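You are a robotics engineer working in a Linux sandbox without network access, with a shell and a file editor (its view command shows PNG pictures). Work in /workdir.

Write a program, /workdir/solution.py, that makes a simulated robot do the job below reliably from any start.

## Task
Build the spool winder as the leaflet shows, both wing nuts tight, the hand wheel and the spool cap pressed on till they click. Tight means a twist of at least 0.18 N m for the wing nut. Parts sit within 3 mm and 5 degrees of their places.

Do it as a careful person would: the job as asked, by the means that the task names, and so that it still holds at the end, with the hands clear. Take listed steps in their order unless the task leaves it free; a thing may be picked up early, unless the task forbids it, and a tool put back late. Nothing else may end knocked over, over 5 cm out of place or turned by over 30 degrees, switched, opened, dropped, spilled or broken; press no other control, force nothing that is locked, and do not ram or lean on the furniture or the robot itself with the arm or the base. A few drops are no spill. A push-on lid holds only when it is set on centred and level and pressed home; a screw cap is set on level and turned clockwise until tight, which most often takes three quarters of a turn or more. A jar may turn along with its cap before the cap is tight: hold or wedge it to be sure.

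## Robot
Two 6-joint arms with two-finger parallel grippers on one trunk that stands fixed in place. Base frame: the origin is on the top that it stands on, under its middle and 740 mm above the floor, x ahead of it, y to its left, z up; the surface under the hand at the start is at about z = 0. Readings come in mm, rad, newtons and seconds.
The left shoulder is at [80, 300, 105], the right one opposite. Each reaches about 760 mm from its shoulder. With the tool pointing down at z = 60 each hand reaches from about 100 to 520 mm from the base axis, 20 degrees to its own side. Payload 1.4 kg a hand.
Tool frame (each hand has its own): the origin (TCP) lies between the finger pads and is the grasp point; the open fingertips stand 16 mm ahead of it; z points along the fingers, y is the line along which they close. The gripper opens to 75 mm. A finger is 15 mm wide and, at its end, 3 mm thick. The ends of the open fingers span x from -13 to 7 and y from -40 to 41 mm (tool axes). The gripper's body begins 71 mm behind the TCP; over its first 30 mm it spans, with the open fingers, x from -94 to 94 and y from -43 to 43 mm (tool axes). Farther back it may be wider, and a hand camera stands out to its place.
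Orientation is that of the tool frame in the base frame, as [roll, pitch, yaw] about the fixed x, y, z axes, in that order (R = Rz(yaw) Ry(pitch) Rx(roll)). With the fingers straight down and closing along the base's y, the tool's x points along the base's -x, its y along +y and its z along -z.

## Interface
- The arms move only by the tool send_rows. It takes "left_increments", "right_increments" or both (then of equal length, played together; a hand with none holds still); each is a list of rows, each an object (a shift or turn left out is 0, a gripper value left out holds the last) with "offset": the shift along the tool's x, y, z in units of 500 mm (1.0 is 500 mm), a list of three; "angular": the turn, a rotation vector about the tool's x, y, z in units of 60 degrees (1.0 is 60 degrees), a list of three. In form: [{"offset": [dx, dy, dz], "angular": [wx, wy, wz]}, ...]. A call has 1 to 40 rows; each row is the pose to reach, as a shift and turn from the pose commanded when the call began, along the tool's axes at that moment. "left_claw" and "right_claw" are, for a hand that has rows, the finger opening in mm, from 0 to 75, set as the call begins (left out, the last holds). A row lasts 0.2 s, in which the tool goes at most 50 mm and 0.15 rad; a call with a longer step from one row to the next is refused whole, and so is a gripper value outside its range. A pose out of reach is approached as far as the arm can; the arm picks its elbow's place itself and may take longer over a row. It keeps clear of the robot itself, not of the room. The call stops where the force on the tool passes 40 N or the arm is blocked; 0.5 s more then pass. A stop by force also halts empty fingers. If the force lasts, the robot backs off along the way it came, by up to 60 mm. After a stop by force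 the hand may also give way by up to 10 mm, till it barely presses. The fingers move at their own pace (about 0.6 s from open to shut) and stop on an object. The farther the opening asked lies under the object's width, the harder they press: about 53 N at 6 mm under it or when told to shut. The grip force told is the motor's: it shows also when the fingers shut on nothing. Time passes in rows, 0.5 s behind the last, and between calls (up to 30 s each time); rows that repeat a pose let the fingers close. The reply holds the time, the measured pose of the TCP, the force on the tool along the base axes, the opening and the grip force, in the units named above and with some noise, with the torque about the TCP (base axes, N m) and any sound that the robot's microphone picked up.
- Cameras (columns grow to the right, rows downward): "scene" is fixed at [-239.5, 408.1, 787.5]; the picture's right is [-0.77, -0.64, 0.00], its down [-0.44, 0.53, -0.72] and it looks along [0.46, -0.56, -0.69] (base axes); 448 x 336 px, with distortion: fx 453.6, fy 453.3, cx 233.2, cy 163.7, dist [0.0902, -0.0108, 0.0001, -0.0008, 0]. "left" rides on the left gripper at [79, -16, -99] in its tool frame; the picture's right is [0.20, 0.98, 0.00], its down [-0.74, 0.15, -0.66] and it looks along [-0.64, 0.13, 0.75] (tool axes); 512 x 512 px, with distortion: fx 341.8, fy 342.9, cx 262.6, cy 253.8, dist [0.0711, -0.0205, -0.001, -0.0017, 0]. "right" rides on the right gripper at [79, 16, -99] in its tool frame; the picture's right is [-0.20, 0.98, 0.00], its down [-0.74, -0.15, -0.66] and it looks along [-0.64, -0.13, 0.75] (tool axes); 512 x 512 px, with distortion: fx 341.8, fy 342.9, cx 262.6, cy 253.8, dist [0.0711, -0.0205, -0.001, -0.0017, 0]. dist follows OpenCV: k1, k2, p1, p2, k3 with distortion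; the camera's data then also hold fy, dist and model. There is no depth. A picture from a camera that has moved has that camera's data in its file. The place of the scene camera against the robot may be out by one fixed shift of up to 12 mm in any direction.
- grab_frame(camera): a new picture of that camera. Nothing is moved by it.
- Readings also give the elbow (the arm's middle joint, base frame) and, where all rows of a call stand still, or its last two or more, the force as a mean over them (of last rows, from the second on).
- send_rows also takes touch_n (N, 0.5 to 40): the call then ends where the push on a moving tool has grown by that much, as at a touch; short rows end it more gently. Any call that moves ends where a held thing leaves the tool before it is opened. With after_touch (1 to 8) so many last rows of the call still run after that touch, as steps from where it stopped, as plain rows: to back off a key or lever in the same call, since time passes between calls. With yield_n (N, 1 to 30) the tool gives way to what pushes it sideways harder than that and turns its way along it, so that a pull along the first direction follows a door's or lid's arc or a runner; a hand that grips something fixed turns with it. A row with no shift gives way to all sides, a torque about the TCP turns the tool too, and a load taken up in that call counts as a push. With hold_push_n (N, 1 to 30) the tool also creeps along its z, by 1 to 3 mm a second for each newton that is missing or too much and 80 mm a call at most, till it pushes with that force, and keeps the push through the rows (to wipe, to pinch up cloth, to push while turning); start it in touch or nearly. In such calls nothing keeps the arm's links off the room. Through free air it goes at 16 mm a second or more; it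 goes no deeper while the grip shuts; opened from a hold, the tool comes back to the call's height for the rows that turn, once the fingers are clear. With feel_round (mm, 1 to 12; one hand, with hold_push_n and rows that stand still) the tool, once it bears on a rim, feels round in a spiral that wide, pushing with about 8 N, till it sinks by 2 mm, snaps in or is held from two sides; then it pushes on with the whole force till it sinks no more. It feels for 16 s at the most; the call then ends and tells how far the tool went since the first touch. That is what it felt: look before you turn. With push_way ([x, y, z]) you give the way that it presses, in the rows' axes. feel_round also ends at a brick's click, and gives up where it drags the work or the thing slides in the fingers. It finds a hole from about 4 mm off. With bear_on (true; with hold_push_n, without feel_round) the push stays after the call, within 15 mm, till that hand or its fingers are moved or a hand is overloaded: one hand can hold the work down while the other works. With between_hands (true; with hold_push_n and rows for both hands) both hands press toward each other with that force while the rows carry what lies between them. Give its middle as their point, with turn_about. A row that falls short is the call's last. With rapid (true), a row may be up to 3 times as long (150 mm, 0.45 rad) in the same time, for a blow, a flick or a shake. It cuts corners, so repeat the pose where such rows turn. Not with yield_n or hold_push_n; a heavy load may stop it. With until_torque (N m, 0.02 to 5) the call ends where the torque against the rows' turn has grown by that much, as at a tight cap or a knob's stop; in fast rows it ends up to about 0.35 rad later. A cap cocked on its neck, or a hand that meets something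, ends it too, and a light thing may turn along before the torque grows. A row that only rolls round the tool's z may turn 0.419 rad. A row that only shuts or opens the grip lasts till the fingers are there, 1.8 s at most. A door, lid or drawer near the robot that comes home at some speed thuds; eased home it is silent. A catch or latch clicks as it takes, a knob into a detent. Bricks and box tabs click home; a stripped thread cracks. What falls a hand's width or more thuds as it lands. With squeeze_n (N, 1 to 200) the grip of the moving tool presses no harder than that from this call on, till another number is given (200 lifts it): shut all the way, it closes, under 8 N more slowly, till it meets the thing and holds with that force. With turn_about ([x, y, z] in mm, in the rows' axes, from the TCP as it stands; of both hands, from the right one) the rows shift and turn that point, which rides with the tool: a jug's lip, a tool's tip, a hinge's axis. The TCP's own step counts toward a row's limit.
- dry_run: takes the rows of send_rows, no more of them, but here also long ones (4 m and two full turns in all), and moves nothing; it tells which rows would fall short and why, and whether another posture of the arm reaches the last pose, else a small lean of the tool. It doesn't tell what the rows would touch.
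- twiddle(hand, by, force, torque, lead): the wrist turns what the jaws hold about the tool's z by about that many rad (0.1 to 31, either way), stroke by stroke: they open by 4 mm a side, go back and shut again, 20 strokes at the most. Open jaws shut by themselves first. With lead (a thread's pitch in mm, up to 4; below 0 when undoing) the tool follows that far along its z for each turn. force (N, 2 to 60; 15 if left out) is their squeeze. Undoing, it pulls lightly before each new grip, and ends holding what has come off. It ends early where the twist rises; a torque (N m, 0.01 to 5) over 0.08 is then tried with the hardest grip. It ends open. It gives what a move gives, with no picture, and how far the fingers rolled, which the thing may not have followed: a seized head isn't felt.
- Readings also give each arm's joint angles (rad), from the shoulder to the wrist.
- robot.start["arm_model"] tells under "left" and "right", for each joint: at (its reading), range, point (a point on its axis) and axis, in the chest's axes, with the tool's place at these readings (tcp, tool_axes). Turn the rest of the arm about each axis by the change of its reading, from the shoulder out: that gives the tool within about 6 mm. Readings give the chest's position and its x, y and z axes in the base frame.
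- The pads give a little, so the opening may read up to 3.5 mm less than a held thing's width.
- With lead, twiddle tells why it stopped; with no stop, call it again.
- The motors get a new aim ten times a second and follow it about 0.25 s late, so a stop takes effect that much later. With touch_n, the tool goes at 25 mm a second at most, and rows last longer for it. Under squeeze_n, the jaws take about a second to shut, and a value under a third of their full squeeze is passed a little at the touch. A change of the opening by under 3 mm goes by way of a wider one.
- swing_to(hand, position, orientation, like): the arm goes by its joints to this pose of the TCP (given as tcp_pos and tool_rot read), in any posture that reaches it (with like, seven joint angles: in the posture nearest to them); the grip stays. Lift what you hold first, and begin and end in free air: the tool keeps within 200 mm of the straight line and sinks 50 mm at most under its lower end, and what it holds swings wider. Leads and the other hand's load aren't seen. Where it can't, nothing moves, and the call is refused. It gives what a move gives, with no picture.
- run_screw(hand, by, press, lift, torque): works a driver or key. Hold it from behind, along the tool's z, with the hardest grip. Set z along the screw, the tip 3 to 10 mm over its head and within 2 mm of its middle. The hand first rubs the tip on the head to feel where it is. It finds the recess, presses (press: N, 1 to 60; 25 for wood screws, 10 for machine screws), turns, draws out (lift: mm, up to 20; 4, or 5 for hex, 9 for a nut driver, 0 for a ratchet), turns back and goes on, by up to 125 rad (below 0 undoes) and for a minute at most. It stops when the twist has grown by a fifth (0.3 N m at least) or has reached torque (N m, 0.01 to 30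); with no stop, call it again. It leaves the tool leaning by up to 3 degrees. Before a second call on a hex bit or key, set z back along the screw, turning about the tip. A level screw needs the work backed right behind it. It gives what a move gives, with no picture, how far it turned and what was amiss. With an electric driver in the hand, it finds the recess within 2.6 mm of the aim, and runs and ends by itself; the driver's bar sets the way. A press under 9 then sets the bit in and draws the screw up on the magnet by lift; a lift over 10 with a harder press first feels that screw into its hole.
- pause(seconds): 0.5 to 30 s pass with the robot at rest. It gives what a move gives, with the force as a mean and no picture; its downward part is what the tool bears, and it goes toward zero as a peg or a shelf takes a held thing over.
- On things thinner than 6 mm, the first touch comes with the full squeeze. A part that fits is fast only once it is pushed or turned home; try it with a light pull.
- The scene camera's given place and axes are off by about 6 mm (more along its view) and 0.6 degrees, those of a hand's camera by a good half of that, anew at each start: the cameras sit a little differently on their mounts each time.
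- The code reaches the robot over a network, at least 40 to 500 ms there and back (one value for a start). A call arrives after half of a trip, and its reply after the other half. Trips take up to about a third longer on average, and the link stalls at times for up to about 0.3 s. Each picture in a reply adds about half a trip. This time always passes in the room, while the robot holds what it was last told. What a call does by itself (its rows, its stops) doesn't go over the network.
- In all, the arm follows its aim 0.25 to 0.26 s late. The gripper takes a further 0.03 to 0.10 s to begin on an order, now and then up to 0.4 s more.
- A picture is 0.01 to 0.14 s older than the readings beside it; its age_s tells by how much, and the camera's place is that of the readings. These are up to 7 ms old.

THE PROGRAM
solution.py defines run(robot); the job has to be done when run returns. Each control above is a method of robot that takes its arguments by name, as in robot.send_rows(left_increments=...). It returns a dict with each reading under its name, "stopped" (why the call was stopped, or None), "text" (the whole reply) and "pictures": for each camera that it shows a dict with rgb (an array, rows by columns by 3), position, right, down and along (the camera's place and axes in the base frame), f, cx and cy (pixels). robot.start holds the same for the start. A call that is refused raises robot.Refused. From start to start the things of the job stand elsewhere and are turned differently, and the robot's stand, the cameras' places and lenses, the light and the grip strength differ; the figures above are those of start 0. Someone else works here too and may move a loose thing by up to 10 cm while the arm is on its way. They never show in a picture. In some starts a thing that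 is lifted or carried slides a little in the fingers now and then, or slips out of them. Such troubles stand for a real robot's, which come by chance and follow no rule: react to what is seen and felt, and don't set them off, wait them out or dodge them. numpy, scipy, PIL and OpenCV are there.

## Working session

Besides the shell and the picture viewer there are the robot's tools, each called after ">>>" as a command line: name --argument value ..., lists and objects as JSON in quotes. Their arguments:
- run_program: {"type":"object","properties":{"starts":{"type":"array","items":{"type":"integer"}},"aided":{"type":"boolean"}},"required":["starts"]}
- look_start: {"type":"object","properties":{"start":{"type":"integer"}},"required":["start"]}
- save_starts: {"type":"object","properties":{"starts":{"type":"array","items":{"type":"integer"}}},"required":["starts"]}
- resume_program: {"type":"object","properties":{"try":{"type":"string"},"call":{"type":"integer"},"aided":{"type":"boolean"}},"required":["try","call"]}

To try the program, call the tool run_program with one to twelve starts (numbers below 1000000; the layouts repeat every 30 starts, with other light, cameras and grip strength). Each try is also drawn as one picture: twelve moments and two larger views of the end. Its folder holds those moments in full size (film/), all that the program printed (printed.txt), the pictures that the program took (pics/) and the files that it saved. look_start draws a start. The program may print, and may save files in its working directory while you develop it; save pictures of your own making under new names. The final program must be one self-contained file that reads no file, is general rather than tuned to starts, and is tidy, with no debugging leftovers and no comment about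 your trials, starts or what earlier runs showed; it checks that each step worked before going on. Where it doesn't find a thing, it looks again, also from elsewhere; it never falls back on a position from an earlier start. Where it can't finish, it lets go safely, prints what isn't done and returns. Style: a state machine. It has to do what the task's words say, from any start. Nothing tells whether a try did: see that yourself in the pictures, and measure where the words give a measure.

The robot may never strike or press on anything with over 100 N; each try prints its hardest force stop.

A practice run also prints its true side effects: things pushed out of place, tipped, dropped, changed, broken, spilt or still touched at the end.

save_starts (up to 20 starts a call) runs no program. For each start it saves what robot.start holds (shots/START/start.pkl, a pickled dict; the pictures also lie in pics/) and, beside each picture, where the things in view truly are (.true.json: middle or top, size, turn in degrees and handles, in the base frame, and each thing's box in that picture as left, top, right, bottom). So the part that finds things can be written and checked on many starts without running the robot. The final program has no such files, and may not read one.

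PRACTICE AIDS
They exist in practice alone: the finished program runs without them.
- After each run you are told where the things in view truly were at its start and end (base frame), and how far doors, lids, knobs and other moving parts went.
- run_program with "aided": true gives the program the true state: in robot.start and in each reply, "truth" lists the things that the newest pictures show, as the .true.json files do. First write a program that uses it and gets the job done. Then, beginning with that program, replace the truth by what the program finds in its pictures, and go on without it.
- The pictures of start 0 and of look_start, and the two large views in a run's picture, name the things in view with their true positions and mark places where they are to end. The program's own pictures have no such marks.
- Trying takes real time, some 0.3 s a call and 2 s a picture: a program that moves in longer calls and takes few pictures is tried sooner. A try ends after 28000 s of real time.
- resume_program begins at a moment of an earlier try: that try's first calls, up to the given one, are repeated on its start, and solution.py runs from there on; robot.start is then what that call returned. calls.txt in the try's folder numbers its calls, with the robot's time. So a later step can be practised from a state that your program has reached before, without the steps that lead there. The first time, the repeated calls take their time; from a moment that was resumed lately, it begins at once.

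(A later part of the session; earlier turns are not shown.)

```bash
cd /workdir; cat src/e_arm.py src/f_room.py src/g_plan.py
```

```text
# ---------------------------------------------------------------- moving an arm

STIFFNESS = np.array([80, 80, 80, 10, 10, 10]) * 1e3
FRICTION_LAG = np.array([5, 12, 10, 7, 8, 8]) * 1e-3
SHAKE = np.array([14, 24, -22, 22, 22, 22]) * 1e-3
WRIST = np.array([0, 0, 0, 1, 1, 0])


class Setback(Exception):
    """A step did not go as planned."""


class Halt(Setback):
    """The robot ended a motion early."""


def grip(yaw, tilt=0.0):
    """Tool axes with a level line between the fingers, leaning forward by the tilt."""
    return rz(yaw) @ ry(-tilt) @ DOWN


def around(hand, radius, bearing, z, tilt=0.0, yaw=0.0):
    """Tool pose about the foot of an arm; angles in degrees, positive towards the other arm."""
    bearing, yaw = -SIDE[hand] * bearing * DEG, -SIDE[hand] * yaw * DEG
    return pose(grip(bearing + yaw, tilt * DEG), ROOT[hand] + rz(bearing) @ (radius, 0, z))


class Arm:
    """One arm. Its joints stick, so it leads them when it moves and shakes them out when it stops."""

    def __init__(self, robot, hand):
        self.robot, self.hand, self.model = robot, hand, ArmModel(hand)
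        self.clicked = False
        self.take(robot.start)
        self.aim, self.adrift = self.q, True

    def take(self, reply):
        self.reply, self.q = reply, read_joints(reply, self.hand)
        self.clicked |= any(sound in reply["text"] for sound in ("snap", "click"))

    @property
    def tool(self):
        return self.model.tool(self.q)

    @property
    def opening(self):
        return self.reply[self.hand + "_gripper_width"]

    @property
    def twist(self):
        """Torque in N m with which the tool is held back from turning clockwise."""
        return self.reply[self.hand + "_torque"][2]

    def margin(self, tool):
        q = self.model.joints(tool)
        return -1.0 if q is None else min((q - JOINT_LOW).min(), (JOINT_HIGH - q).min())

    def joints(self, tool):
        if self.margin(tool) < 0.02:
            raise Setback("a pose is out of reach")
        return self.model.joints(tool)

    def swing(self, q):
        """Goes to joint angles outright, which also settles any doubt about the present aim."""
        target = forward(self.hand, q)
        try:
            self.take(self.robot.swing_to(
                hand=self.hand, position=target[:3, 3].tolist(), like=np.insert(q, 2, 0).tolist(),
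                orientation=Rotation.from_matrix(target[:3, :3]).as_euler("xyz").tolist()))
            self.aim, self.adrift = q, False
        except self.robot.Refused:
            self.play([q, q])

    def play(self, waypoints, opening=None, **options):
        """Runs through joint angles, one row each unless a step is too long for that."""
        poses, last = [forward(self.hand, self.aim)], self.aim
        pace = 3 if options.get("rapid") else 1
        for q in np.clip(waypoints, JOINT_LOW + 0.01, JOINT_HIGH - 0.01):
            speeds = np.array([jacobian(self.hand, at) @ (q - last) for at in np.linspace(last, q, 3)])
            count = int(max(norm(speeds[:, :3]).max() / 44, norm(speeds[:, 3:]).max() / 0.135) / pace) + 1
            poses += [forward(self.hand, at) for at in np.linspace(last, q, count + 1)[1:]]
            last = q
        self.aim = last
        for first in range(1, len(poses), 40):
            steps = [inverse(poses[first - 1]) @ target for target in poses[first:first + 40]]
            order = {self.hand + "_increments": [
                {"offset": (step[:3, 3] / 500).tolist(), "angular": (rotvec(step) / (60 * DEG)).tolist()}
                for step in steps]}
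            if opening is not None and first == 1:
                order[self.hand + "_claw"] = float(np.clip(opening, 0, FULLY_OPEN))
            self.take(self.robot.send_rows(**order, **options))
            if self.reply["stopped"] or "short" in self.reply["text"] or "out of reach" in self.reply["text"]:
                self.aim, self.adrift = self.q, True
                raise Halt(self.reply["stopped"] or "the arm fell short")

    def set_fingers(self, opening):
        self.play([self.aim] * 2, opening)
        self.clicked = False

    def raised(self, height):
        """The tool pose straight above the present one, by the height or by as much of it as can be reached."""
        tools = [shift(z=z) @ self.tool for z in np.linspace(height, 0, 6)]
        return next((tool for tool in tools if self.margin(tool) > 0.04), self.tool)

    def follow(self, tools, lead=1.0):
        """Joint angles through tool poses after the first, each led by the lag that friction will take back."""
        path = np.array([self.joints(tool) for tool in tools])
        return list(path[1:] + lead * FRICTION_LAG * np.clip(np.diff(path, axis=0) * (len(path) - 1) / 0.006, -1, 1))

    def line(self, target, step=20.0, start=None, lead=1.0):
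        start = self.tool if start is None else start
        way, turn = target[:3, 3] - start[:3, 3], rotvec(target[:3, :3] @ start[:3, :3].T)
        count = int(max(norm(way) / step, norm(turn) / 0.12)) + 1
        return self.follow([pose(rot(turn * t) @ start[:3, :3], start[:3, 3] + way * t)
                            for t in np.linspace(0, 1, count + 1)], lead)

    def shake(self, q, which=1, rows=10):
        """A dying shake, after which the joints rest at their aim and not beside it."""
        return [q + which * SHAKE * size * (-1) ** i for i, size in enumerate(np.linspace(1, 0.2, rows))] + [q]

    def go(self, target, step=20.0):
        self.play(self.line(target, step) + self.shake(self.joints(target), 0.85, 8))

    def bearing_down(self, q, force):
        """The aim with which the arm, held up at these joint angles, presses straight down."""
        return q - force * jacobian(self.hand, q + self.model.errors[:6])[2] / STIFFNESS

    def look(self):
        picture = self.robot.grab_frame(camera=self.hand)["pictures"][self.hand]
        return View(picture, self.hand, self.q, self.opening).locate(self.model)


# ---------------------------------------------------------------- keeping clear of things

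TRAVEL_LEVEL = 100.0
ROBOT_PARTS = [Body(Kind("mast", "", (disc(55, 0, 38), disc(39, 0, 110), disc(28, 0, 700, x=-10))), np.eye(4)),
               *(Body(Kind("arm foot", "", (disc(38, 0, 75), Solid(42, 108, 0, 0, 5))), shift(*root))
                 for root in ROOT.values())]
KEEP_OUT = Solid(42, 108, 0, 0, 52)     # the box round the foot of an arm that the robot will not enter


@lru_cache(maxsize=None)
def hand_points(opening):
    """Points on the skin of the fingers, and of the palm and camera, in the tool frame."""
    fingers = [(x, side * (opening / 2 + y), z)
               for z, thick in ((16, 3), (8, 4.5), (0, 6), (-8, 7.5), (-16, 9), (-28, 15), (-45, 22), (-62, 30))
               for x in np.linspace(6.5, max(0.92 * z - 21, -62), 7 if z < 8 else 3)
               for y in (0, thick) for side in (1, -1)]
    palm = [(x, y, z) for y in np.linspace(-44, 44, 7)
            for x, z in [(x, -71) for x in range(-94, 30, 15)] + [(50, -95), (72, -105), (90, -87), (106, -105),
                                                                  (-94, -101), (-80, -166), (-80, -240)]]
    return np.array(fingers), np.array(palm, float)


def own_clearance(arm, tool, opening):
    """Room between the hand and the arms' feet or its own upper arm, as it is and as the robot reckons it."""
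    points = np.vstack([hand_points(round(opening))[0], (86, -20 * SIDE[arm.hand], -120)])
    needed = np.r_[np.full(len(points) - 1, 47), 60]
    q = arm.model.joints(tool)
    reckoned = apply(forward(arm.hand, q), points)
    least = KEEP_OUT.distance(reckoned - ROOT["left" if tool[1, 3] > 0 else "right"]).min() - 2
    for angles in (q, q + arm.model.errors[:6]):
        frames = links(arm.hand, angles)
        local = apply(inverse(frames[1]) @ frames[-1] @ FLANGE_TO_TOOL, points)
        least = min(least, (norm(local - np.clip(local[:, 2:], 0, 264) * UP) - needed).min())
    return least


class Room:
    """What is known to stand on the bench: modelled bodies, and a height map of everything else."""

    def __init__(self, views, bodies):
        self.bodies, grid = bodies, ground_grid(BENCH_AREA)
        evidence = mosaic(views, "bench", 0.0, BENCH_AREA)
        known = np.min([solid.outside(apply(inverse(body.frame), grid))
                        for body in bodies + ROBOT_PARTS for solid in body.kind.solids], 0) < 14
        bare = cv2.medianBlur(np.uint8((evidence > 0.05) | known), 7)
        self.open_bench = cv2.erode(bare, np.ones((15, 15), np.uint8)) > 0
        covered = cv2.medianBlur(np.uint8((evidence < -0.6) & ~known), 7) > 0
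        heights = np.zeros(covered.shape, np.float32)
        heights[covered] = self.carve(grid[covered], views)
        # Where the bench is hidden up to its far edge, a leaflet leans over it.
        behind = np.cumprod(bare[::-1] == 0, 0)[::-1] * np.maximum.accumulate(covered, 0)
        heights = np.where(behind, np.minimum(2 * CELL * np.cumsum(behind * covered, 0), 270), heights)
        self.heights = cv2.dilate(np.float32(heights), np.ones((1, 7), np.uint8))

    @staticmethod
    def carve(cells, views):
        """How high each cell may be built up, since no picture shows the bench through it."""
        heights = np.full(len(cells), 8.0)
        for level in range(8, 72, 8):
            solid = np.flatnonzero(heights == level)
            for view in views:
                pixels = view.project(cells[solid] + level * UP)
                seen = np.flatnonzero(view.sees(pixels))
                solid = np.delete(solid, seen[likeness("bench", sample(smoothed(view), pixels[seen]) * view.gain) > 0.9])
            heights[solid] += 8
        return heights

    def clearance(self, points, ignore=()):
        """Least distance of points from anything but the bare bench."""
        height = sample(self.heights, (points[:, 1::-1] - BENCH_AREA[0, ::-1]) / CELL, cv2.INTER_NEAREST)
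        least = np.where(height > 0, 0.5 * (points[:, 2] - height), 50).min()
        for body in self.bodies + ROBOT_PARTS:
            if body not in ignore and norm(points[:, :2] - body.place[:2]).min() < body.kind.radius + 75:
                least = min(least, body.distance(points).min())
        return least

    def hand_clearance(self, tools, opening, ignore=()):
        """Room left round the hand at some tool poses; the palm is given a wider berth than the fingers."""
        return min(self.clearance(np.vstack([apply(tool, points) for tool in tools]), ignore) - berth
                   for points, berth in zip(hand_points(round(opening)), (0, 5)))

    def others(self, *bodies):
        return [body for body in self.bodies if body not in bodies]

    def carried_by(self, body):
        """The axles that stand in a holder."""
        return [other for other in self.bodies if (body.kind, other.kind) == (HOLDER, AXLE) and other.place[2] > 2]

    def put(self, body, frame):
        """Notes a body at a new place, turned as little as its symmetry allows, with all that it carries."""
        if body.kind.period:
            turn = yaw_of(frame) - yaw_of(body.frame)
            frame = frame @ pose(rz(wrap(turn, body.kind.period) - turn))
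        for rider in self.carried_by(body):
            rider.frame = frame @ inverse(body.frame) @ rider.frame
        body.frame, self.bodies = frame, self.others(body) + [body]

    def free_spots(self, part, turns):
        """Frames on the bare bench at which a part could be put down."""
        footprint = np.vstack([solid.outline()[0][::3] for solid in part.kind.solids]) + UP
        for x, y, turn in product(range(150, 460, 50), range(-550, 310, 50), turns):
            points = apply(upright(x, y, 0, turn), footprint)
            cells = ((points[:, :2] - BENCH_AREA[0]) / CELL).astype(int)
            if self.open_bench[tuple(cells.T)].all() and self.clearance(points, (part,)) > 18:
                yield upright(x, y, 0, turn)

    def aloft(self, arm, tool, opening, load):
        """A pose from which the arm can travel, as straight above the given one as it can reach."""
        points = np.vstack([*hand_points(round(opening)), load])
        out = (tool[:3, 3] - ROOT[arm.hand]) * (1, 1, 0)
        ways = sorted(product((0, 15, 30, 60, 100, 150), (0, 5, 10, 15, 22, 30, 40, -20), (0, 40, 80)),
                      key=lambda way: way[0] + 0.7 * abs(way[1]) + way[2])
        for pull, lean, ahead in ways:
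            axes = rot(lean * DEG * np.cross(unit(out), UP)) @ tool[:3, :3]
            raised = pose(axes, tool[:3, 3] + pull * np.sign(300 - norm(out)) * unit(out) + (ahead, 0, 0))
            raised[2, 3] = max(TRAVEL_LEVEL - (points @ axes[2]).min(), tool[2, 3])
            if (arm.margin(raised) > 0.08 and own_clearance(arm, raised, opening) > 12
                    and self.clearance(apply(raised, points)) > 6):
                return raised
        raise Setback("there is no room to raise the hand")

    def route(self, arm, target, opening, load=np.zeros((0, 3))):
        """Joint angles that lead up, across and down to the target; `load` are points of a held part."""
        points = np.vstack([*hand_points(round(opening)), load])
        start, end = (self.aloft(arm, tool, opening, load) for tool in (arm.tool, target))
        for radii in ((0, 900), (220, 400), (250, 330), (190, 190)):
            corners = [arm.joints(start)]
            for tool in (start, end) * (radii[0] > 0):
                out = (tool[:3, 3] - ROOT[arm.hand]) * (1, 1, 0)
                drawn_in = shift(*(np.clip(norm(out), *radii) - norm(out)) * unit(out)) @ tool
                corners.append(arm.joints(drawn_in if arm.margin(drawn_in) > 0.05 else tool))
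            corners.append(arm.joints(end))
            passed = [arm.model.tool(q) for a, b in zip(corners, corners[1:])
                      for q in np.linspace(a, b, int(8 * np.abs(b - a).max()) + 1)]
            if (self.clearance(np.vstack([apply(tool, points) for tool in passed])) > 3
                    and min(own_clearance(arm, tool, opening) for tool in passed) > 5):
                return arm.line(start, 30) + corners[1:] + arm.line(target, 35, end)
        raise Setback("there is no clear way across the bench")
# ---------------------------------------------------------------- the leaflet, and how to hold each part

ANY_TURN = tuple(np.arange(-180, 180, 15) * DEG)
TILTS = tuple(np.array([10, 0, 18, 26, -12, 33, 40, -24, 46, -36]) * DEG)


@dataclass(frozen=True)
class Hold:
    """Where the fingers take a part: its width there, and the height down to which they reach."""
    width: float
    low: float
    turns: tuple = ANY_TURN

    def tool(self, turn, tilt):
        """The tool in the frame of the part; a leaning finger grips near its lower corner."""
        x = 3 * np.clip(tilt / (20 * DEG), -1, 1)
        return pose(grip(turn, tilt), (self.low + (5.5 - abs(x)) * np.sin(abs(tilt))) * UP) @ shift(-x, 0, -16)

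    @property
    def wide(self):
        return min(self.width + 18, FULLY_OPEN)

    @property
    def loose(self):
        return self.width + 9


HOLDS = {AXLE: Hold(8, 15), CRANK: Hold(14, 12.5), SMALL_IDLER: Hold(31, 2), LARGE_IDLER: Hold(43, 2),
         SPINDLE: Hold(14, 19), PILLAR: Hold(16, 3), BRIDGE: Hold(26, 1.8, (0, np.pi)),
         NUT: Hold(14, 2, (0, np.pi)), COLLAR: Hold(36, 1.8), WHEEL: Hold(56, 7),
         SPOOL: Hold(58, 16), CAP: Hold(26, 3), POST: Hold(16, 22), ROLLER: Hold(22, 1.8)}


@dataclass(frozen=True)
class Step:
    """One part and its seat on the base. Its underside first meets something at the level `mouth`."""
    kind: Kind
    x: float
    y: float
    z: float
    mouth: float
    turns: tuple = ANY_TURN
    clicks: bool = False

    @property
    def nudge(self):
        """The turn that may free the part where it hangs."""
        return 0.8 * np.pi / self.kind.teeth if self.kind.teeth else (0.6 if self.kind is BRIDGE else 10) * DEG

    def frame(self, turn, level=None):
        return upright(self.x, self.y, self.z if level is None else level, turn)

    def way(self, turn):
        """Frames on the base through which the part gets to its seat."""
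        if self.kind is NUT:
            return [self.frame(turn, self.mouth + HOVER)] + [self.frame(turn - by, self.mouth - 2) for by in STROKE]
        return [self.frame(turn, level) for level in np.linspace(self.mouth + HOVER, self.z, 3)]


AXLE_TOP, STUD_TOP, BRIDGE_TOP, SHAFT_TOP = 38.0, 44.8, 37.9, 72.8
HOVER = 15.0
STROKE = np.linspace(0, np.pi, 9)
WING_SPAN = 42.0
LEAFLET = (*(Step(AXLE, x, ROW, 4, PLATE) for x in AXLE_X),
           *(Step(kind, x, ROW, PLATE, AXLE_TOP) for kind, x in zip((CRANK, SMALL_IDLER, LARGE_IDLER, SPINDLE), AXLE_X)),
           *(Step(PILLAR, x, ROW, PLATE, STUD_TOP) for x in STUD_X),
           Step(BRIDGE, 0, ROW, 30, SHAFT_TOP, turns=(0,)),
           *(Step(NUT, x, ROW, BRIDGE_TOP, STUD_TOP) for x in STUD_X),
           Step(COLLAR, AXLE_X[3], ROW, BRIDGE_TOP, SHAFT_TOP),
           Step(WHEEL, AXLE_X[0], ROW, 40, 50, turns=(), clicks=True),
           Step(SPOOL, AXLE_X[3], ROW, 45.7, SHAFT_TOP),
           Step(CAP, AXLE_X[3], ROW, SHAFT_TOP, 80.7, clicks=True),
           Step(POST, 0, POST_Y, 4.2, PLATE),
           Step(ROLLER, 0, POST_Y, 51.2, 68.2))


@dataclass
class Move:
    """A way to take a part somewhere: `grasp` is the tool in the part's frame, `way` the frames it passes."""
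    cost: float = np.inf
    arm: Arm = None
    part: Body = None
    grasp: np.ndarray = None
    way: list = None


def cheapest(moves):
    return min(moves, key=lambda move: move.cost, default=Move())


def lowered_to(frame):
    return [shift(z=height) @ frame for height in (30, 15, 0)]


class Planner:
    """Chooses arm, grasp and turn for a part; `failed` are tool poses that did not work before."""

    def __init__(self, room, arms, part, failed=()):
        self.room, self.arms, self.part, self.failed = room, arms, part, failed
        self.hold, self.known = HOLDS[part.kind], {}

    def awkwardness(self, arm, way, grasp, opening):
        """Cost of the postures along a way; infinite if one is out of reach or touches something."""
        tools = [frame @ grasp for frame in way]
        key = arm.hand, opening, (tools[-1].round(3) + 0.0).tobytes()
            self.known[key] = np.inf
            margin = min(arm.margin(tool) for tool in (*tools[::2], tools[-1]))
            if margin > 0.08:
                own = min(own_clearance(arm, tool, opening) for tool in tools)
                clearance = self.room.hand_clearance(tools, opening, (self.part,)) if own > 0 else 0
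                if clearance > 0.5:
                    self.known[key] = (np.mean([arm.model.joints(tool)[5] for tool in (tools[0], tools[-1])]) ** 2 / 2
                                       + 4 * (ramp(margin, 0.35, 0.08) + ramp(clearance, 6, 0.5)) + 8 * ramp(own, 15, 0)
                                       + 6 * sum(np.allclose(tools[-1][:3, :3], bad[:3, :3], atol=0.3)
                                                 and norm(tools[-1][:3, 3] - bad[:3, 3]) < 15 for bad in self.failed))

    def carrying(self, arm, grasp, ways):
        """The best of some ways for a part that is held with this grasp."""
        return cheapest(Move(self.awkwardness(arm, way, grasp, self.hold.loose), arm, self.part, grasp, way)
                        for way in ways)

    def direct(self, start, ways):
        best = Move()
        for tilt, arm, turn in product(TILTS, self.arms, self.hold.turns):
            grasp, cost = self.hold.tool(turn, tilt), ((tilt - TILTS[0]) / (14 * DEG)) ** 2
            if cost < best.cost:
                cost += 0.5 * self.awkwardness(arm, lowered_to(start), grasp, self.hold.wide)
            if cost < best.cost:
                move = self.carrying(arm, grasp, ways)
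                best = cheapest([best, replace(move, cost=move.cost + cost)])
        return best

    def by_way_of_bench(self, ways):
        """The first of two moves, for a part that cannot get to its seat in one."""
        part, goal, options = self.part, ways[0][-1][:3, 3], []
        turns = ANY_TURN[::3] if part.kind in (BRIDGE, NUT) else (0,)
        spots = sorted(self.room.free_spots(part, turns),
                       key=lambda spot: np.hypot(norm(spot[:3, 3] - goal), norm(spot[:3, 3] - part.place)))
        for spot in spots:
            ends = [spot] if len(turns) > 1 else [spot @ pose(rz(turn)) for turn in ANY_TURN]
            first = self.direct(part.frame, [lowered_to(end) for end in ends])
            second = self.direct(first.way[-1], ways) if first.arm else first
            if second.arm:
                options.append(replace(first, cost=first.cost + 2 * second.cost))
                if len(options) == 6:
                    break
        return cheapest(options)

    def viewing(self):
        """The best posture from which to look at the part."""
        above = [[shift(z=50) @ self.part.frame]]
        return cheapest(self.carrying(arm, self.hold.tool(turn, TILTS[0]), above)
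                        for arm, turn in product(self.arms, ANY_TURN))

    def winding(self, seat):
        """The best half turn in which to wind a nut down to its seat, again and again."""
        best = Move()
        for tilt, arm, turn in product(sorted(TILTS, key=abs), self.arms, ANY_TURN):
            grasp, cost = self.hold.tool(0, tilt), (tilt / (10 * DEG)) ** 2 + (arm is not self.arms[0])
            if cost < best.cost:
                way = [seat @ pose(rz(turn - by)) for by in STROKE]
                best = cheapest([best, Move(cost + self.awkwardness(arm, way, grasp, WING_SPAN), arm, self.part, grasp, way)])
        return best
```

```bash
cd /workdir; cat dev/harness.py dev/lib.py dev/ed.py; cat tmp/v1.py tmp/i1.py; cat solution.py
```

```text
"""dev wrapper: logs, checkpoints, resume, cached surveys"""
import sys,os,pickle,traceback,time,copy,io,glob
sys.path.insert(0,'/workdir/dev')
import lib
from lib import *
cv2.setNumThreads(1)
KINDS={k.name:k for k in vars(lib).values() if isinstance(k,Kind)}
def fixkind(k): return KINDS.get(k.name,k) if k.name!='base' or len(k.solids)==len(BASE.solids) else k
class Proxy:
    def __init__(s,r): s.r=r;s.n=0;s.start=r.start;s.Refused=r.Refused;s.t=r.start['t'];s.truth=[];s.tbase=None
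    def __getattr__(s,k):
        f=getattr(s.r,k)
        def g(**kw):
            if time.time()>s.end: raise SystemExit('wall limit')
            s.n+=1;o=f(**kw);s.t=o.get('t',s.t)
            if o.get('truth'):
                s.truth=o['truth'];s.tbase=next((t for t in s.truth if t['name']=='winder base'),s.tbase)
            extra=[l for l in o['text'].split('\n') if l and not l.startswith(('t:','left_','right_','chest')) and 'joints allow' not in l] if k not in('grab_frame','dry_run') else []
            if extra or o['stopped']: lib.trace('  !!',k,o['stopped'],extra)
            return o
        return g
def dump(b):
    d=dict(b.__dict__);del d['robot'];d['todo']=(len(b.todo),b.todo[0].turns if b.todo else None);d['arm']=b.arm.hand;d['arms']=[{k:v for k,v in a.__dict__.items() if k not in('robot','reply')} for a in b.arms]
    return {k:(('state',v.__name__) if hasattr(v,'__self__') else v) for k,v in d.items()}
def restore(b,d):
    d=dict(d)
    for a,s in zip(b.arms,d.pop('arms')): a.__dict__.update(s)
    if 'holding' not in d: d['holding']=True;d['todo']=(d['todo'],LEAFLET[-d['todo']].turns)
    b.__dict__.update({k:(getattr(b,v[1]) if isinstance(v,tuple) and v and isinstance(v[0],str) and v[0]=='state' else v) for k,v in d.items()})
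    b.todo=list(LEAFLET[len(LEAFLET)-d['todo'][0]:]);b.arm=next(a for a in b.arms if a.hand==d['arm'])
    if b.todo and not b.todo[0].turns: b.todo[0]=replace(b.todo[0],turns=d['todo'][1])
    for x in b.room.bodies+[v for v in d.values() if isinstance(v,Body)]: x.kind=fixkind(x.kind)
def start_no(): return int(os.getcwd().split('start')[-1].split('_')[0])
def packed(view):
    v=copy.copy(view);v.rgb=cv2.imencode('.png',view.rgb)[1];v.clear=cv2.imencode('.png',view.clear)[1];return v
def main(robot,cached=False,until=-1,hook=None,limit=40):
    out=open('out.txt','w',buffering=1);R=Proxy(robot);os.makedirs('k',exist_ok=True);cnt=[0];T0=time.time();R.end=T0+60*limit
    lib.trace=lambda *a:print('%4d %5.0f'%(R.n,R.t),*a,file=out)
    def keep(view,tag,*bodies):
        pickle.dump((packed(view),tag,len(LEAFLET)-len(b.todo),[Body(x.kind,x.frame) for x in bodies],R.n,R.truth),open('k/%03d.pkl'%cnt[0],'wb'));cnt[0]+=1
        if R.tbase and tag in('hand','seat','square','slipped'):
            B=upright(*R.tbase['centre'][:2],0,R.tbase['yaw']*DEG)@b.step.frame(0);kind=CRANK if tag=='square' else b.step.kind
            c=[t for t in R.truth if TN.get(t['name']) is kind]
            if c:
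                t=min(c,key=lambda t:norm(np.array(t['centre'])-(bodies[0].place if bodies else view.tool[:3,3])))
                lib.trace('      TRUE',apply(inverse(B),(*t['centre'][:2],t['foot_top_z'][0])),'yaw',wrap(t['yaw']-R.tbase['yaw'],360),'tilt',t['tilt'],'| mine',apply(inverse(b.base.frame@b.step.frame(0)),bodies[0].place) if bodies else '')
    lib.keep=keep
    lib.keep_survey=lambda views,models:pickle.dump(([packed(v) for v in views],models),open('survey.pkl','wb'))
    b=lib.Builder(R);state=b.survey;st=start_no()
    if robot.start['t']>1:
        c=[(round(abs(float(f.split('_t')[-1][:-4])-robot.start['t']),1),-os.path.getmtime(f),f) for f in glob.glob(f'/workdir/runs/*_start{st}/cp_*.pkl')+glob.glob(f'/workdir/runs/*_start{st}_*/cp_*.pkl')]
        f=min(c)[2];name,R.n,d=pickle.load(open(f,'rb'));restore(b,d);state=getattr(b,name);lib.trace('resumed',f,min(c)[0])
    elif cached and st<12:
        M=pickle.load(open('/workdir/tmp/models.pkl','rb'))[st];b.room=pickle.load(open(f'/workdir/tmp/R{st}.pkl','rb'))
        for x in b.room.bodies: x.kind=fixkind(x.kind)
        for a in b.arms: a.model=M[a.hand];a.swing(backward(a.hand,around(a.hand,*PARKED)))
        b.base=next(x for x in b.room.bodies if x.kind is BASE);state=b.choose
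    try:
        while state and len(b.todo)>until:
            if b.room and state.__name__ in('choose','align','tighten','straddle','recover'): pickle.dump((state.__name__,R.n,dump(b)),open('cp_%02d_%s_c%d_t%.1f.pkl'%(len(LEAFLET)-len(b.todo),state.__name__,R.n,R.t),'wb'))
            if hook: state=hook(b,state)
            if state: state=b.advance(state)
    except SystemExit as e: lib.trace('ABORT',e)
    except Exception: lib.trace('CRASH',traceback.format_exc())
    lib.trace('END todo',len(b.todo),'cpu %.0f wall %.0f'%(time.process_time(),time.time()-T0));print('left',len(b.todo))
import os,glob,pickle,time,sys
os.environ.setdefault('OPENBLAS_NUM_THREADS','1')
for _f in sorted(glob.glob('/workdir/src/*.py')): exec(compile(open(_f).read(),_f,'exec'))
np.set_printoptions(precision=2,suppress=True,linewidth=190)
def pics(d): return [l for l in pickle.load(open(f'/workdir/runs/{d}/log.pkl','rb')) if l['kind']=='pic']
def toview(l): return View(l['pic'],l['hand'],read_joints(l['r'],l['hand']),l['r'][l['hand']+'_gripper_width'])
def tile(ims,n):
    ims=list(ims);ims+= [np.zeros_like(ims[0])]*(-len(ims)%n)
    return np.vstack([np.hstack(ims[i:i+n]) for i in range(0,len(ims),n)])
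def save(im,n='a'): cv2.imwrite(f'/workdir/tmp/{n}.png',im[...,::-1] if im.ndim==3 else im)
def truth(L):
    th={}
    for l in L:
        for t in l.get('truth') or []: th[(t['name'],tuple(t.get('centre',t.get('top'))))]=t
    return list(th.values())
def crop(v,centre,r,n=256,pts=(),text=None,flip=False):
    c=v.project(np.array(centre,float)) if len(centre)==3 else np.array(centre,float);k=n/2/r
    im=cv2.warpAffine(np.clip(v.colours()*230,0,255).astype('u1'),np.array([[1/k,0,c[0]-r],[0,1/k,c[1]-r]]),(n,n),flags=cv2.INTER_CUBIC|cv2.WARP_INVERSE_MAP)
    for P,col in zip(pts,[(0,255,0),(255,0,255),(0,255,255),(255,0,0)]):
        for u in (P-c+r)*k:
            if np.abs(u).max()<3000: cv2.circle(im,tuple(np.round(u*8).astype(int)),6,col,-1,cv2.LINE_AA,3)
    if flip: im=np.ascontiguousarray(im[::-1,::-1])
    if text: cv2.putText(im,text,(2,12),0,.42,(0,0,0),3,cv2.LINE_AA);cv2.putText(im,text,(2,12),0,.42,(255,255,255),1,cv2.LINE_AA)
    return im
def load(st): return pickle.load(open(f'/workdir/tmp/S{st}.pkl','rb'))
TN={'winder base':BASE,'axle holder':HOLDER,'steel axle':AXLE,'crank gear':CRANK,'small idler gear':SMALL_IDLER,'large idler gear':LARGE_IDLER,'spindle gear':SPINDLE,'winder pillar':PILLAR,'winder bridge':BRIDGE,'wing nut':NUT,'spool collar':COLLAR,'hand wheel':WHEEL,'empty sample spool':SPOOL,'spool cap':CAP,'guide post':POST,'guide roller':ROLLER}
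def tbodies(T,A=np.eye(4)): return [Body(TN[t['name']],A@upright(*t['centre'][:2],t['foot_top_z'][0],t['yaw']*DEG)) for t in T if t['name'] in TN]
def overlay(v,b,n=256,others=(),text=None,r=None,more=()):
    pts=[]
    for bb in (b,*more):
        P,_=bb.edges(v.eye);pts.append(v.project(P[visible(v,P,bb,[o for o in others if o is not bb])]))
    c=apply(b.frame,b.kind.height/2*UP)
    return crop(v,c,r or max(b.kind.radius,b.kind.height/2.4)*1.35*342/norm(v.eye-c),n,pts,text)
def kept(run):
    o=[]
    for f in sorted(glob.glob(f'/workdir/runs/{run}/k/*.pkl')):
        v,tag,step,B,n,*tr=pickle.load(open(f,'rb'));v.truth=tr[0] if tr else [];v.rgb=cv2.imdecode(v.rgb,-1);v.clear=cv2.imdecode(v.clear,-1)
        for b in B: b.kind=next((k for k in TN.values() if k.name==b.kind.name and k is not BASE),b.kind)
        o.append((v,tag,step,B,n))
    return o
def trace(*a): pass
def keep(*a): pass
def keep_survey(*a): pass
def surveyed(run):
    V,M=pickle.load(open(f'/workdir/runs/{run}/survey.pkl','rb'))
    for v in V: v.rgb=cv2.imdecode(v.rgb,-1);v.clear=cv2.imdecode(v.clear,-1)
    return V,M
def sub(f,a,b,n=1):
    f=f if f.startswith('/') else '/workdir/src/'+f
    s=open(f).read();assert s.count(a)>=1,(f,a);assert n==0 or s.count(a)==1,('ambiguous',f,a);open(f,'w').write(s.replace(a,b))
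import sys;sys.path.insert(0,'/workdir/dev')
from lib import *
K=kept(sys.argv[1]);tags=sys.argv[2].split(',');steps=eval(sys.argv[3]) if len(sys.argv)>3 else range(99)
ims=[];seen=set()
for v,tag,step,B,n in K:
    if tag in tags and step in steps and B and ((tag,step) not in seen or len(sys.argv)>4):
        seen.add((tag,step));ims.append(overlay(v,B[0],320,others=B,text=f'{step} {tag} c{n}',more=B[1:],r=150 if B[0].kind.radius<40 else 256))
print(len(ims));save(tile(ims[:20],5))
import sys; sys.path.insert(0,'dev')
from lib import *
class FA(Arm):
    def __init__(s,h,m): s.hand=h;s.model=m;s.q=m.joints(around(h,250,-50,150))
ims=[]
for st in map(int,sys.argv[2:]):
    V,M,T=load(st);t=time.process_time()
    if sys.argv[1]=='new':
        B=take_stock(V,[BASE,HOLDER]+[s.kind for s in LEAFLET if s.kind is not AXLE],ROBOT_PARTS);B+=axles_in(next(b for b in B if b.kind is HOLDER),V)
    else: B=[Body(next(k for k in TN.values() if k.name==b.kind.name),b.frame) for b in pickle.load(open(f'tmp/R{st}.pkl','rb')).bodies]
    room=Room(V,B);t2=time.process_time();arms=[FA(h,M[h]) for h in M];base=next(b for b in B if b.kind is BASE);o=''
    pickle.dump(room,open(f'tmp/R{st}.pkl','wb'))
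    im=cv2.applyColorMap((np.sqrt(room.heights/270)*255).astype('u1'),cv2.COLORMAP_TURBO)[...,::-1].copy();im[room.open_bench]=(70,60,40)
    for b in B+ROBOT_PARTS: cv2.polylines(im,[((apply(b.frame,b.kind.solids[0].outline()[0])[:,:2]-BENCH_AREA[0])/CELL)[:,::-1].astype('i4')],True,(255,255,255))
    ims.append(im[::-1,::-1])
    def say(m): return f'{m.arm.hand[0]}{np.degrees(np.arcsin(-m.grasp[2,0])):.0f}/{m.cost:.1f}'
    def trav(m):
        a=m.arm
        try: T=shift(z=30)@m.part.frame@m.grasp;room.route(a,T,40);a.q=a.joints(T);room.route(a,m.way[0]@m.grasp,30);a.q=a.joints(m.way[0]@m.grasp);return ''
        except Setback as e: return f'[{e}]'
    for s in LEAFLET:
        ways=[[base.frame@f for f in s.way(w)] for w in s.turns or (0,1.57,3.14,4.71)];P=[Planner(room,arms,b) for b in B if b.kind is s.kind];o+=f' {s.kind.name.split()[-1][:3]}:'
        if not P: o+='MISSING';continue
        m=cheapest(p.direct(p.part.frame,ways) for p in P)
        if not m.arm:
            m=cheapest(p.by_way_of_bench(ways) for p in P)
            if m.arm: o+='F'+say(m)+trav(m)+f'{m.way[-1][:2,3]}>';m.part.frame=m.way[-1];m=Planner(room,arms,m.part).direct(m.part.frame,ways)
        if m.arm: o+=say(m)+trav(m)
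        else: o+=f'NONE{P[0].part.place[:2].round()}'
        p=m.part or P[0].part;B.remove(p)
        if s.kind is NUT: w=Planner(room,sorted(arms,key=lambda a:a is not m.arm),p).winding(base.frame@s.frame(0));o+='W'+(say(w) if w.arm else 'NONE')
        base.kind=joined(base.kind,s.kind,s.frame(0))
    print(st,'%.0f %.0f'%(t2-t,time.process_time()-t2),o,flush=True)
save(tile(ims,3),'a'+sys.argv[2])
import sys; sys.path.insert(0,'/workdir/dev')
import harness
def hook(b,st):
    if b.setbacks>4: raise SystemExit('setbacks')
    return st
def run(robot): harness.main(robot,cached=True,hook=hook,limit=55)
```

```bash
cd /workdir; for s in 12 13 14 16 18 19 20 21 22 23 26 28; do echo "--- $s"; grep -E "SETBACK|END|ABORT|CRASH|!!" runs/020_start$s/out.txt | cut -c1-230 | head -14; done
```

```text
--- 12
 125   222   !! send_rows None ['left hand out of reach, approached as far as the arm can: row 33 (row 33: the arm would meet the other arm; short by 6.0 mm and 0.035 rad)']
 125   222 SETBACK approach the arm fell short
 127   225   !! send_rows stopped in row 4 (left hand): the arm was blocked (arm near the other arm); the commanded pose is now the measured one ['stops so far: 1', 'stopped in row 4 (left hand): the arm was blocked (arm near the 
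 127   225 SETBACK recover stopped in row 4 (left hand): the arm was blocked (arm near the other arm); the commanded pose is now the measured one
 128   226   !! send_rows None ['stops so far: 1']
 129   227   !! send_rows None ['stops so far: 1']
 130   228   !! send_rows None ['stops so far: 1']
 131   229   !! send_rows None ['stops so far: 1']
 132   230   !! swing_to None ['stops so far: 1']
 133   232   !! send_rows None ['left hand out of reach, approached as far as the arm can: row 3 (row 3: the arm would meet the other arm; short by 13.0 mm and 0.035 rad)', 'stops so far: 1']
 133   232 SETBACK approach the arm fell short
 134   233   !! send_rows None ['stops so far: 1']
 135   235   !! send_rows None ['stops so far: 1']
 136   236   !! send_rows None ['stops so far: 1']
--- 13
 126   220   !! send_rows stopped in row 9 (right hand): the held thing left the tool; the commanded pose is now the measured one ['stopped in row 9 (right hand): the held thing left the tool; the commanded pose is now the measure
 126   220 SETBACK carry stopped in row 9 (right hand): the held thing left the tool; the commanded pose is now the measured one
 197   378 SETBACK approach the axle is not where it was
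 215   427 SETBACK approach the axle is not where it was
 282   588 SETBACK search the axle is nowhere to be seen
 352   750 SETBACK choose there is no way to take the axle to its seat
 352   750 ABORT setbacks
 352   750 END todo 16 cpu 49 wall 975
--- 14
 116   171 SETBACK insert the axle does not go down
 149   225 SETBACK insert the axle does not go down
 279   453 SETBACK approach the pillar is not where it was
 518   929 SETBACK approach the wing nut is not where it was
 535   957 SETBACK approach the wing nut is not where it was
 555   992 SETBACK approach the wing nut is not where it was
 620  1118 SETBACK search the wing nut is nowhere to be seen
 685  1248 SETBACK search the wing nut is nowhere to be seen
 685  1248 ABORT setbacks
 685  1248 END todo 7 cpu 73 wall 2190
--- 16
  74    95 SETBACK insert the axle does not go down
 336   548 SETBACK start_thread the wing nut is beside its stud
 340   560 SETBACK align the base is not where it was
 354   598 SETBACK search a pose is out of reach
 354   598 SETBACK recover a pose is out of reach
 354   598 SETBACK recover a pose is out of reach
 354   598 ABORT setbacks
 354   598 END todo 8 cpu 59 wall 1345
--- 18
 112   164 SETBACK insert the axle does not go down
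 129   190 SETBACK insert the axle does not go down
 590  1123   !! send_rows None ['heard: snap']
 640  1214   !! send_rows None ['heard: snap']
 674  1281   !! send_rows None ['left hand out of reach, approached as far as the arm can: row 29 (row 29: the arm would meet the other arm; short by 15.0 mm and 0.017 rad)']
 674  1281 SETBACK approach the arm fell short
 682  1290   !! send_rows None ['left hand out of reach, approached as far as the arm can: row 3 (row 3: the arm would meet the other arm; short by 6.0 mm and 0.0 rad)', 'the right upper arm leant on something, up to 5 N']
 682  1290 SETBACK pick the arm fell short
 683  1292   !! send_rows None ['the right upper arm leant on something, up to 7 N']
 708  1342 END todo 0 cpu 76 wall 2579
--- 19
 540  1231 SETBACK regrip the base is not where it was
 608  1403 SETBACK search the base is nowhere to be seen
 675  1578 SETBACK search the base is nowhere to be seen
 742  1751 SETBACK search the base is nowhere to be seen
 809  1926 SETBACK search the base is nowhere to be seen
 809  1926 ABORT setbacks
 809  1926 END todo 7 cpu 157 wall 3303
--- 20
 320   589   !! send_rows None ['right hand out of reach, approached as far as the arm can: row 17 (row 17: the arm would meet the other arm; short by 38.0 mm and 0.087 rad)']
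 320   589 SETBACK approach the arm fell short
 325   594   !! send_rows None ['right hand out of reach, approached as far as the arm can: row 2 (row 2: the arm would meet the other arm; short by 14.0 mm and 0.035 rad)']
 325   594 SETBACK approach the arm fell short
 330   600   !! send_rows None ['right hand out of reach, approached as far as the arm can: row 2 (row 2: the arm would meet the other arm; short by 18.0 mm and 0.035 rad)']
 330   600 SETBACK approach the arm fell short
 335   605   !! send_rows None ['right hand out of reach, approached as far as the arm can: row 2 (row 2: the arm would meet the other arm; short by 19.0 mm and 0.035 rad)']
 335   605 SETBACK approach the arm fell short
 340   611   !! send_rows None ['right hand out of reach, approached as far as the arm can: row 2 (row 2: the arm would meet the other arm; short by 16.0 mm and 0.035 rad)']
 340   611 SETBACK approach the arm fell short
 340   611 ABORT setbacks
 340   611 END todo 10 cpu 57 wall 965
--- 21
 114   204 SETBACK insert the axle does not go down
 210   402   !! send_rows stopped in row 8 (left hand): the held thing left the tool; the commanded pose is now the measured one ['stopped in row 8 (left hand): the held thing left the tool; the commanded pose is now the measured 
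 210   402 SETBACK carry stopped in row 8 (left hand): the held thing left the tool; the commanded pose is now the measured one
 663  1473   !! send_rows None ['heard: snap']
 703  1554 SETBACK insert the spool cap does not go down
 723  1594   !! send_rows None ['heard: snap']
 749  1646   !! send_rows None ["right hand out of reach, approached as far as the arm can: row 4 (row 4: the arm would meet the robot's body; short by 4.0 mm and 0.0 rad)"]
 749  1646 SETBACK pick the arm fell short
 756  1667   !! send_rows None ['left hand out of reach, approached as far as the arm can: row 31 (row 31: the arm would meet the other arm; short by 10.0 mm and 0.017 rad)']
 756  1667 SETBACK approach the arm fell short
 761  1675   !! send_rows None ['left hand out of reach, approached as far as the arm can: row 4 (row 4: the arm would meet the other arm; short by 18.0 mm and 0.017 rad)']
 761  1675 SETBACK approach the arm fell short
 763  1678   !! send_rows None ['left hand out of reach, approached as far as the arm can: row 3 (row 3: the arm would meet the other arm; short by 9.0 mm and 0.0 rad)']
 763  1678 SETBACK recover the arm fell short
--- 22
 190   286   !! send_rows None ["right hand out of reach, approached as far as the arm can: row 2 (row 2: the arm would meet the robot's body; short by 5.0 mm and 0.0 rad)"]
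 190   286 SETBACK pick the arm fell short
 609  1128 SETBACK insert the hand wheel does not go down
 637  1172 SETBACK insert the hand wheel does not go down
 658  1205 SETBACK insert the hand wheel does not go down
 682  1243 SETBACK insert the hand wheel does not go down
 708  1284 SETBACK insert the hand wheel does not go down
 708  1284 ABORT setbacks
 708  1284 END todo 5 cpu 69 wall 2550
--- 23
 414   858 SETBACK approach the wing nut is not where it was
 623  1357   !! send_rows None ['heard: snap']
 679  1467   !! send_rows None ['heard: snap']
 687  1490   !! send_rows None ['the right upper arm leant on something, up to 6 N']
 687  1490 SETBACK pick the fingers came down on something
 688  1492   !! send_rows None ['the right upper arm leant on something, up to 7 N']
 715  1550 SETBACK insert the guide post does not go down
 749  1619 END todo 0 cpu 75 wall 2997
--- 26
  74   103 SETBACK insert the axle does not go down
 236   398 SETBACK approach the pillar is not where it was
 610  1217 SETBACK insert the hand wheel does not go down
 631  1254 SETBACK insert the hand wheel does not go down
 650  1287 SETBACK insert the hand wheel does not go down
 671  1323 SETBACK insert the hand wheel does not go down
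 697  1368 SETBACK insert the hand wheel does not go down
 697  1368 ABORT setbacks
 697  1368 END todo 5 cpu 70 wall 2722
--- 28
 330   602 SETBACK search the pillar is nowhere to be seen
 397   750 SETBACK search the pillar is nowhere to be seen
 464   897 SETBACK search the pillar is nowhere to be seen
 531  1044 SETBACK search the pillar is nowhere to be seen
 598  1192 SETBACK search the pillar is nowhere to be seen
 598  1192 ABORT setbacks
 598  1192 END todo 10 cpu 59 wall 1583
```

```bash
cd /workdir; grep -B8 -A14 "687  1490 SETBACK" runs/020_start23/out.txt | cut -c1-200; echo; grep -B6 -A10 "674  1281 SETBACK" runs/020_start18/out.txt | cut -c1-200; ls runs/020_start23 | grep -v cp_; ls runs/020_start23/film; sed -n 686,689p runs/020_start23/calls.txt | cut -c1-300; tail -30 runs/020_start23/printed.txt
```

```text
 679  1467   !! send_rows None ['heard: snap']
 679  1467    pressed 8 [-0.03 -0.31 -0.21] [-0.6, -0.5, 7.7] True
 683  1473    base [-0.48  0.71 -0.01] yaw 0.09 z -0.47 0.83
 683  1473    on seat [0.04 0.01 0.37] 0.83
 683  1473 VERIFY spool cap 0.37 0.83
 684  1478 == guide post left [ 151.5 -276.     0. ] cost 2.7 tilt 33 turn 105 
 686  1486 seen [-0.38  0.74  0.  ] yaw 0.0 0.97 0.7
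 687  1490   !! send_rows None ['the right upper arm leant on something, up to 6 N']
 687  1490 SETBACK pick the fingers came down on something
 688  1492   !! send_rows None ['the right upper arm leant on something, up to 7 N']
 692  1505 == guide post right [ 151.12 -275.26    0.  ] cost 3.1 tilt 0 turn 135 
 694  1508 seen [ 0.32  2.14 -0.  ] yaw 0.0 0.94 0.9
 696  1514 closed 14.6 off [ 0.26  0.23 -0.67] [ 0.26  0.27 -0.67]
 699  1520    in hand [ 0.61 -0.02 -0.13] [ 0.01 -0.24  0.  ] 0.86
 699  1520       TRUE [ 0.9  -2.19 22.8 ] yaw -42.0 tilt 0 | mine [ 0.49 -0.4  22.72]
 699  1520    base [ 1.64 -0.39 -0.36] yaw -0.03 z -0.37 0.78
 701  1524    base [ 0.84 -0.62  0.13] yaw -0.18 z -0.26 0.75
 701  1524    miss [-0.25  1.58  0.  ] gap 1.37
 703  1528    base [-0.21  0.06 -0.07] yaw -0.04 z -0.33 0.82
 703  1528    miss [1.49 0.17 0.  ] gap 1.36
 705  1532    base [-0.3   0.43 -0.1 ] yaw 0.09 z -0.43 0.8
 705  1532    miss [ 1.62 -0.01  0.  ] gap 1.63
 707  1535    base [ 0.58 -0.48  0.09] yaw -0.11 z -0.35 0.78

 672  1268    base [ 0.42 -0.11  0.38] yaw -0.13 z 0.73 0.81
 672  1268    on seat [ 0.01  0.01 -0.47] 0.81
 672  1268       TRUE [-0.02 -0.47 -0.2 ] yaw 65.0 tilt 0 | mine [ 0.01  0.01 -0.47]
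 672  1268 VERIFY guide post -0.47 0.81
 673  1274 == guide roller left [ 147.5 -213.5    0. ] cost 0.8 tilt 18 turn 30 
 674  1281   !! send_rows None ['left hand out of reach, approached as far as the arm can: row 29 (row 29: the arm would meet the other arm; short by 15.0 mm and 0.017 rad)']
 674  1281 SETBACK approach the arm fell short
 679  1286 == guide roller left [ 147.5 -213.5    0. ] cost 0.8 tilt 18 turn 30 
 681  1289 seen [-0.02 -1.2   0.  ] yaw -0.0 0.94 0.9
 682  1290   !! send_rows None ['left hand out of reach, approached as far as the arm can: row 3 (row 3: the arm would meet the other arm; short by 6.0 mm and 0.0 rad)', 'the right upper arm leant on 
 682  1290 SETBACK pick the arm fell short
 683  1292   !! send_rows None ['the right upper arm leant on something, up to 7 N']
 688  1304 == guide roller right [ 147.48 -214.7     0.  ] cost 1.1 tilt 10 turn 30 
 690  1308 seen [-0.62  0.74  0.  ] yaw -0.0 0.94 0.97
 692  1313 closed 20.4 off [0.83 0.45 2.11] [1.06 0.63 1.57]
 695  1318    in hand [-0.04 -0.1  -0.17] [ 0.01  0.18 -0.  ] 0.86
 695  1318       TRUE [ 0.81 -1.61 30.8 ] yaw -78.0 tilt 0 | mine [ 0.88 -1.07 31.08]
calls.txt
film
film.png
k
out.txt
pics
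printed.txt
solution.py
survey.pkl
00_0s.png
01_34s.png
02_114s.png
03_166s.png
04_262s.png
05_366s.png
06_566s.png
07_788s.png
08_974s.png
09_1149s.png
10_1418s.png
11_1619s.png
686 1486.4 s grab_frame
687 1490.3 s send_rows
688 1491.5 s send_rows
689 1493.5 s send_rows
approach: the wing nut is not where it was
pick: the fingers came down on something
insert: the guide post does not go down
left 0
```

View /workdir/runs/020_start23/film.png

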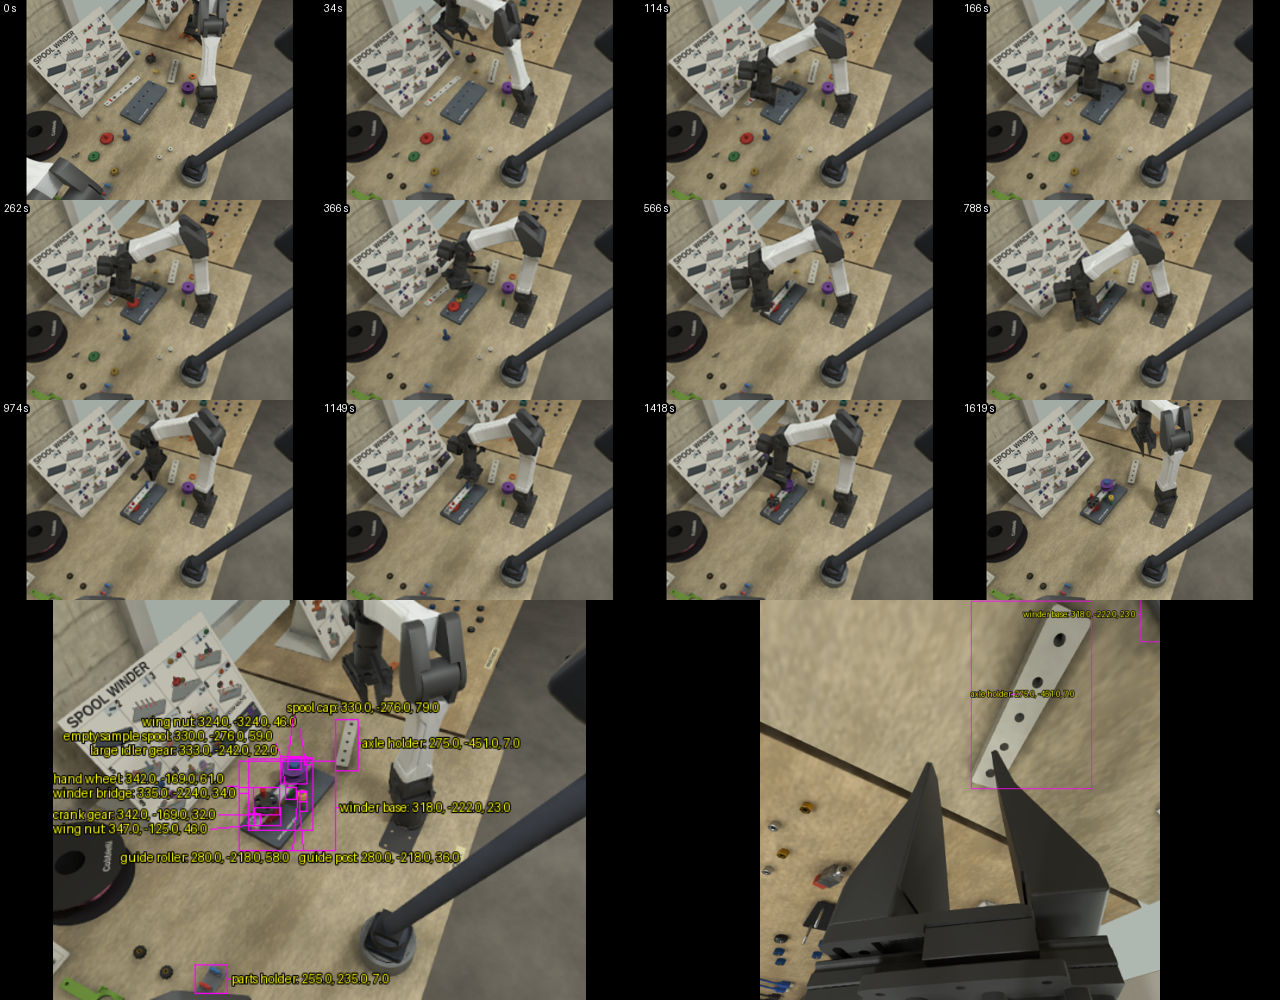

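```bash
cd /workdir; grep -l "left the tool" runs/*/out.txt; for s in 18 21 22 23 26; do echo "--- $s"; grep -A1 " square " runs/020_start$s/out.txt | cut -c1-200; done; grep -A42 " square " runs/020_start22/out.txt | grep -v " base " | cut -c1-150
```

```text
runs/020_start13/out.txt
runs/020_start21/out.txt
--- 18
 576  1092 square 33.8 0.71
 576  1092       TRUE [ -0.87   0.12 -26.  ] yaw -143.0 tilt 0 | mine [-0.28 -0.35  0.01]
--- 21
 647  1433 square 67.3 0.8
 647  1433       TRUE [  0.11   1.2  -26.  ] yaw 65.0 tilt 0 | mine [-0.4   0.04 -0.02]
--- 22
 580  1077 square 2.9 0.6
 580  1077       TRUE [  0.  -1. -26.] yaw 137.0 tilt 0 | mine [ 0.07 -0.1  -0.02]
--- 23
 594  1296 square 59.5 0.64
 594  1296       TRUE [  0.47  -0.64 -26.  ] yaw 53.0 tilt 0 | mine [ 0.35 -0.53 -0.09]
--- 26
 587  1172 square 84.7 0.6
 587  1172       TRUE [  0.34   0.07 -26.  ] yaw 53.0 tilt 0 | mine [-0.27  0.01  0.01]
 580  1077 square 2.9 0.6
 580  1077       TRUE [  0.  -1. -26.] yaw 137.0 tilt 0 | mine [ 0.07 -0.1  -0.02]
 580  1077 == hand wheel right [ 349. -550.    0.] cost 0.4 tilt 10 turn -87 
 582  1082 seen [1.54 0.96 0.  ] yaw -1.5 0.78 0.94
 584  1087 closed 54.1 off [-1.05 -0.44 -2.14] [-0.72 -0.34 -2.17]
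 587  1093    in hand [0.07 0.07 0.79] [ 0.01 -0.83 -0.19] 0.88
 589  1096    miss [-1.56 -1.11 -0.  ] gap 1.37
 591  1099    miss [1.12 0.31 0.  ] gap 2.35
 593  1102    miss [0.14 0.72 0.  ] gap 2.33
 595  1105    miss [-0.09  0.4   0.  ] gap 2.38
 596  1107 landed -0.76 [-0.2, -0.2, 3.3]
 597  1109    sunk [-0.15  0.14  9.38] [-0.2, 0.3, 5.1]
 597  1109    nudge 1
 600  1114    sunk [ 0.27 -0.12  9.47] [0.7, -0.3, 4.6]
 601  1116    sunk [ 0.12 -0.11  9.23] [-1.6, -0.3, 5.1]
 601  1116    nudge -2
 604  1121    sunk [ 0.46 -1.7   9.4 ] [1.0, 1.2, 4.8]
 604  1121    nudge 1.5
 607  1126    sunk [-0.38 -0.48  8.79] [-0.9, 0.2, 3.5]
 608  1128    sunk [ 0.53 -0.47  8.22] [-1.1, -0.1, 6.3]
 609  1128    in hand [-1.13  0.03  1.03] [-0.05  0.14  0.1 ] 0.87
 609  1128 SETBACK insert the hand wheel does not go down
 613  1134    in hand [ 0.6  -0.03 -0.52] [-0.   -0.2  -0.01] 0.87
 615  1137    miss [-0.64 -1.71  0.  ] gap 3.59
 617  1140    miss [1.04 0.37 0.  ] gap 3.55
 619  1144    miss [0.74 0.39 0.  ] gap 3.33
 621  1146    miss [0.62 0.54 0.  ] gap 3.46
 623  1149    miss [ 0.55 -0.06  0.  ] gap 3.21
 624  1151 landed 0.15 [-0.8, -0.3, 2.5]
 625  1153    sunk [-0.22  0.24 10.24] [0.8, -0.2, 4.2]
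 625  1153    nudge 1
```

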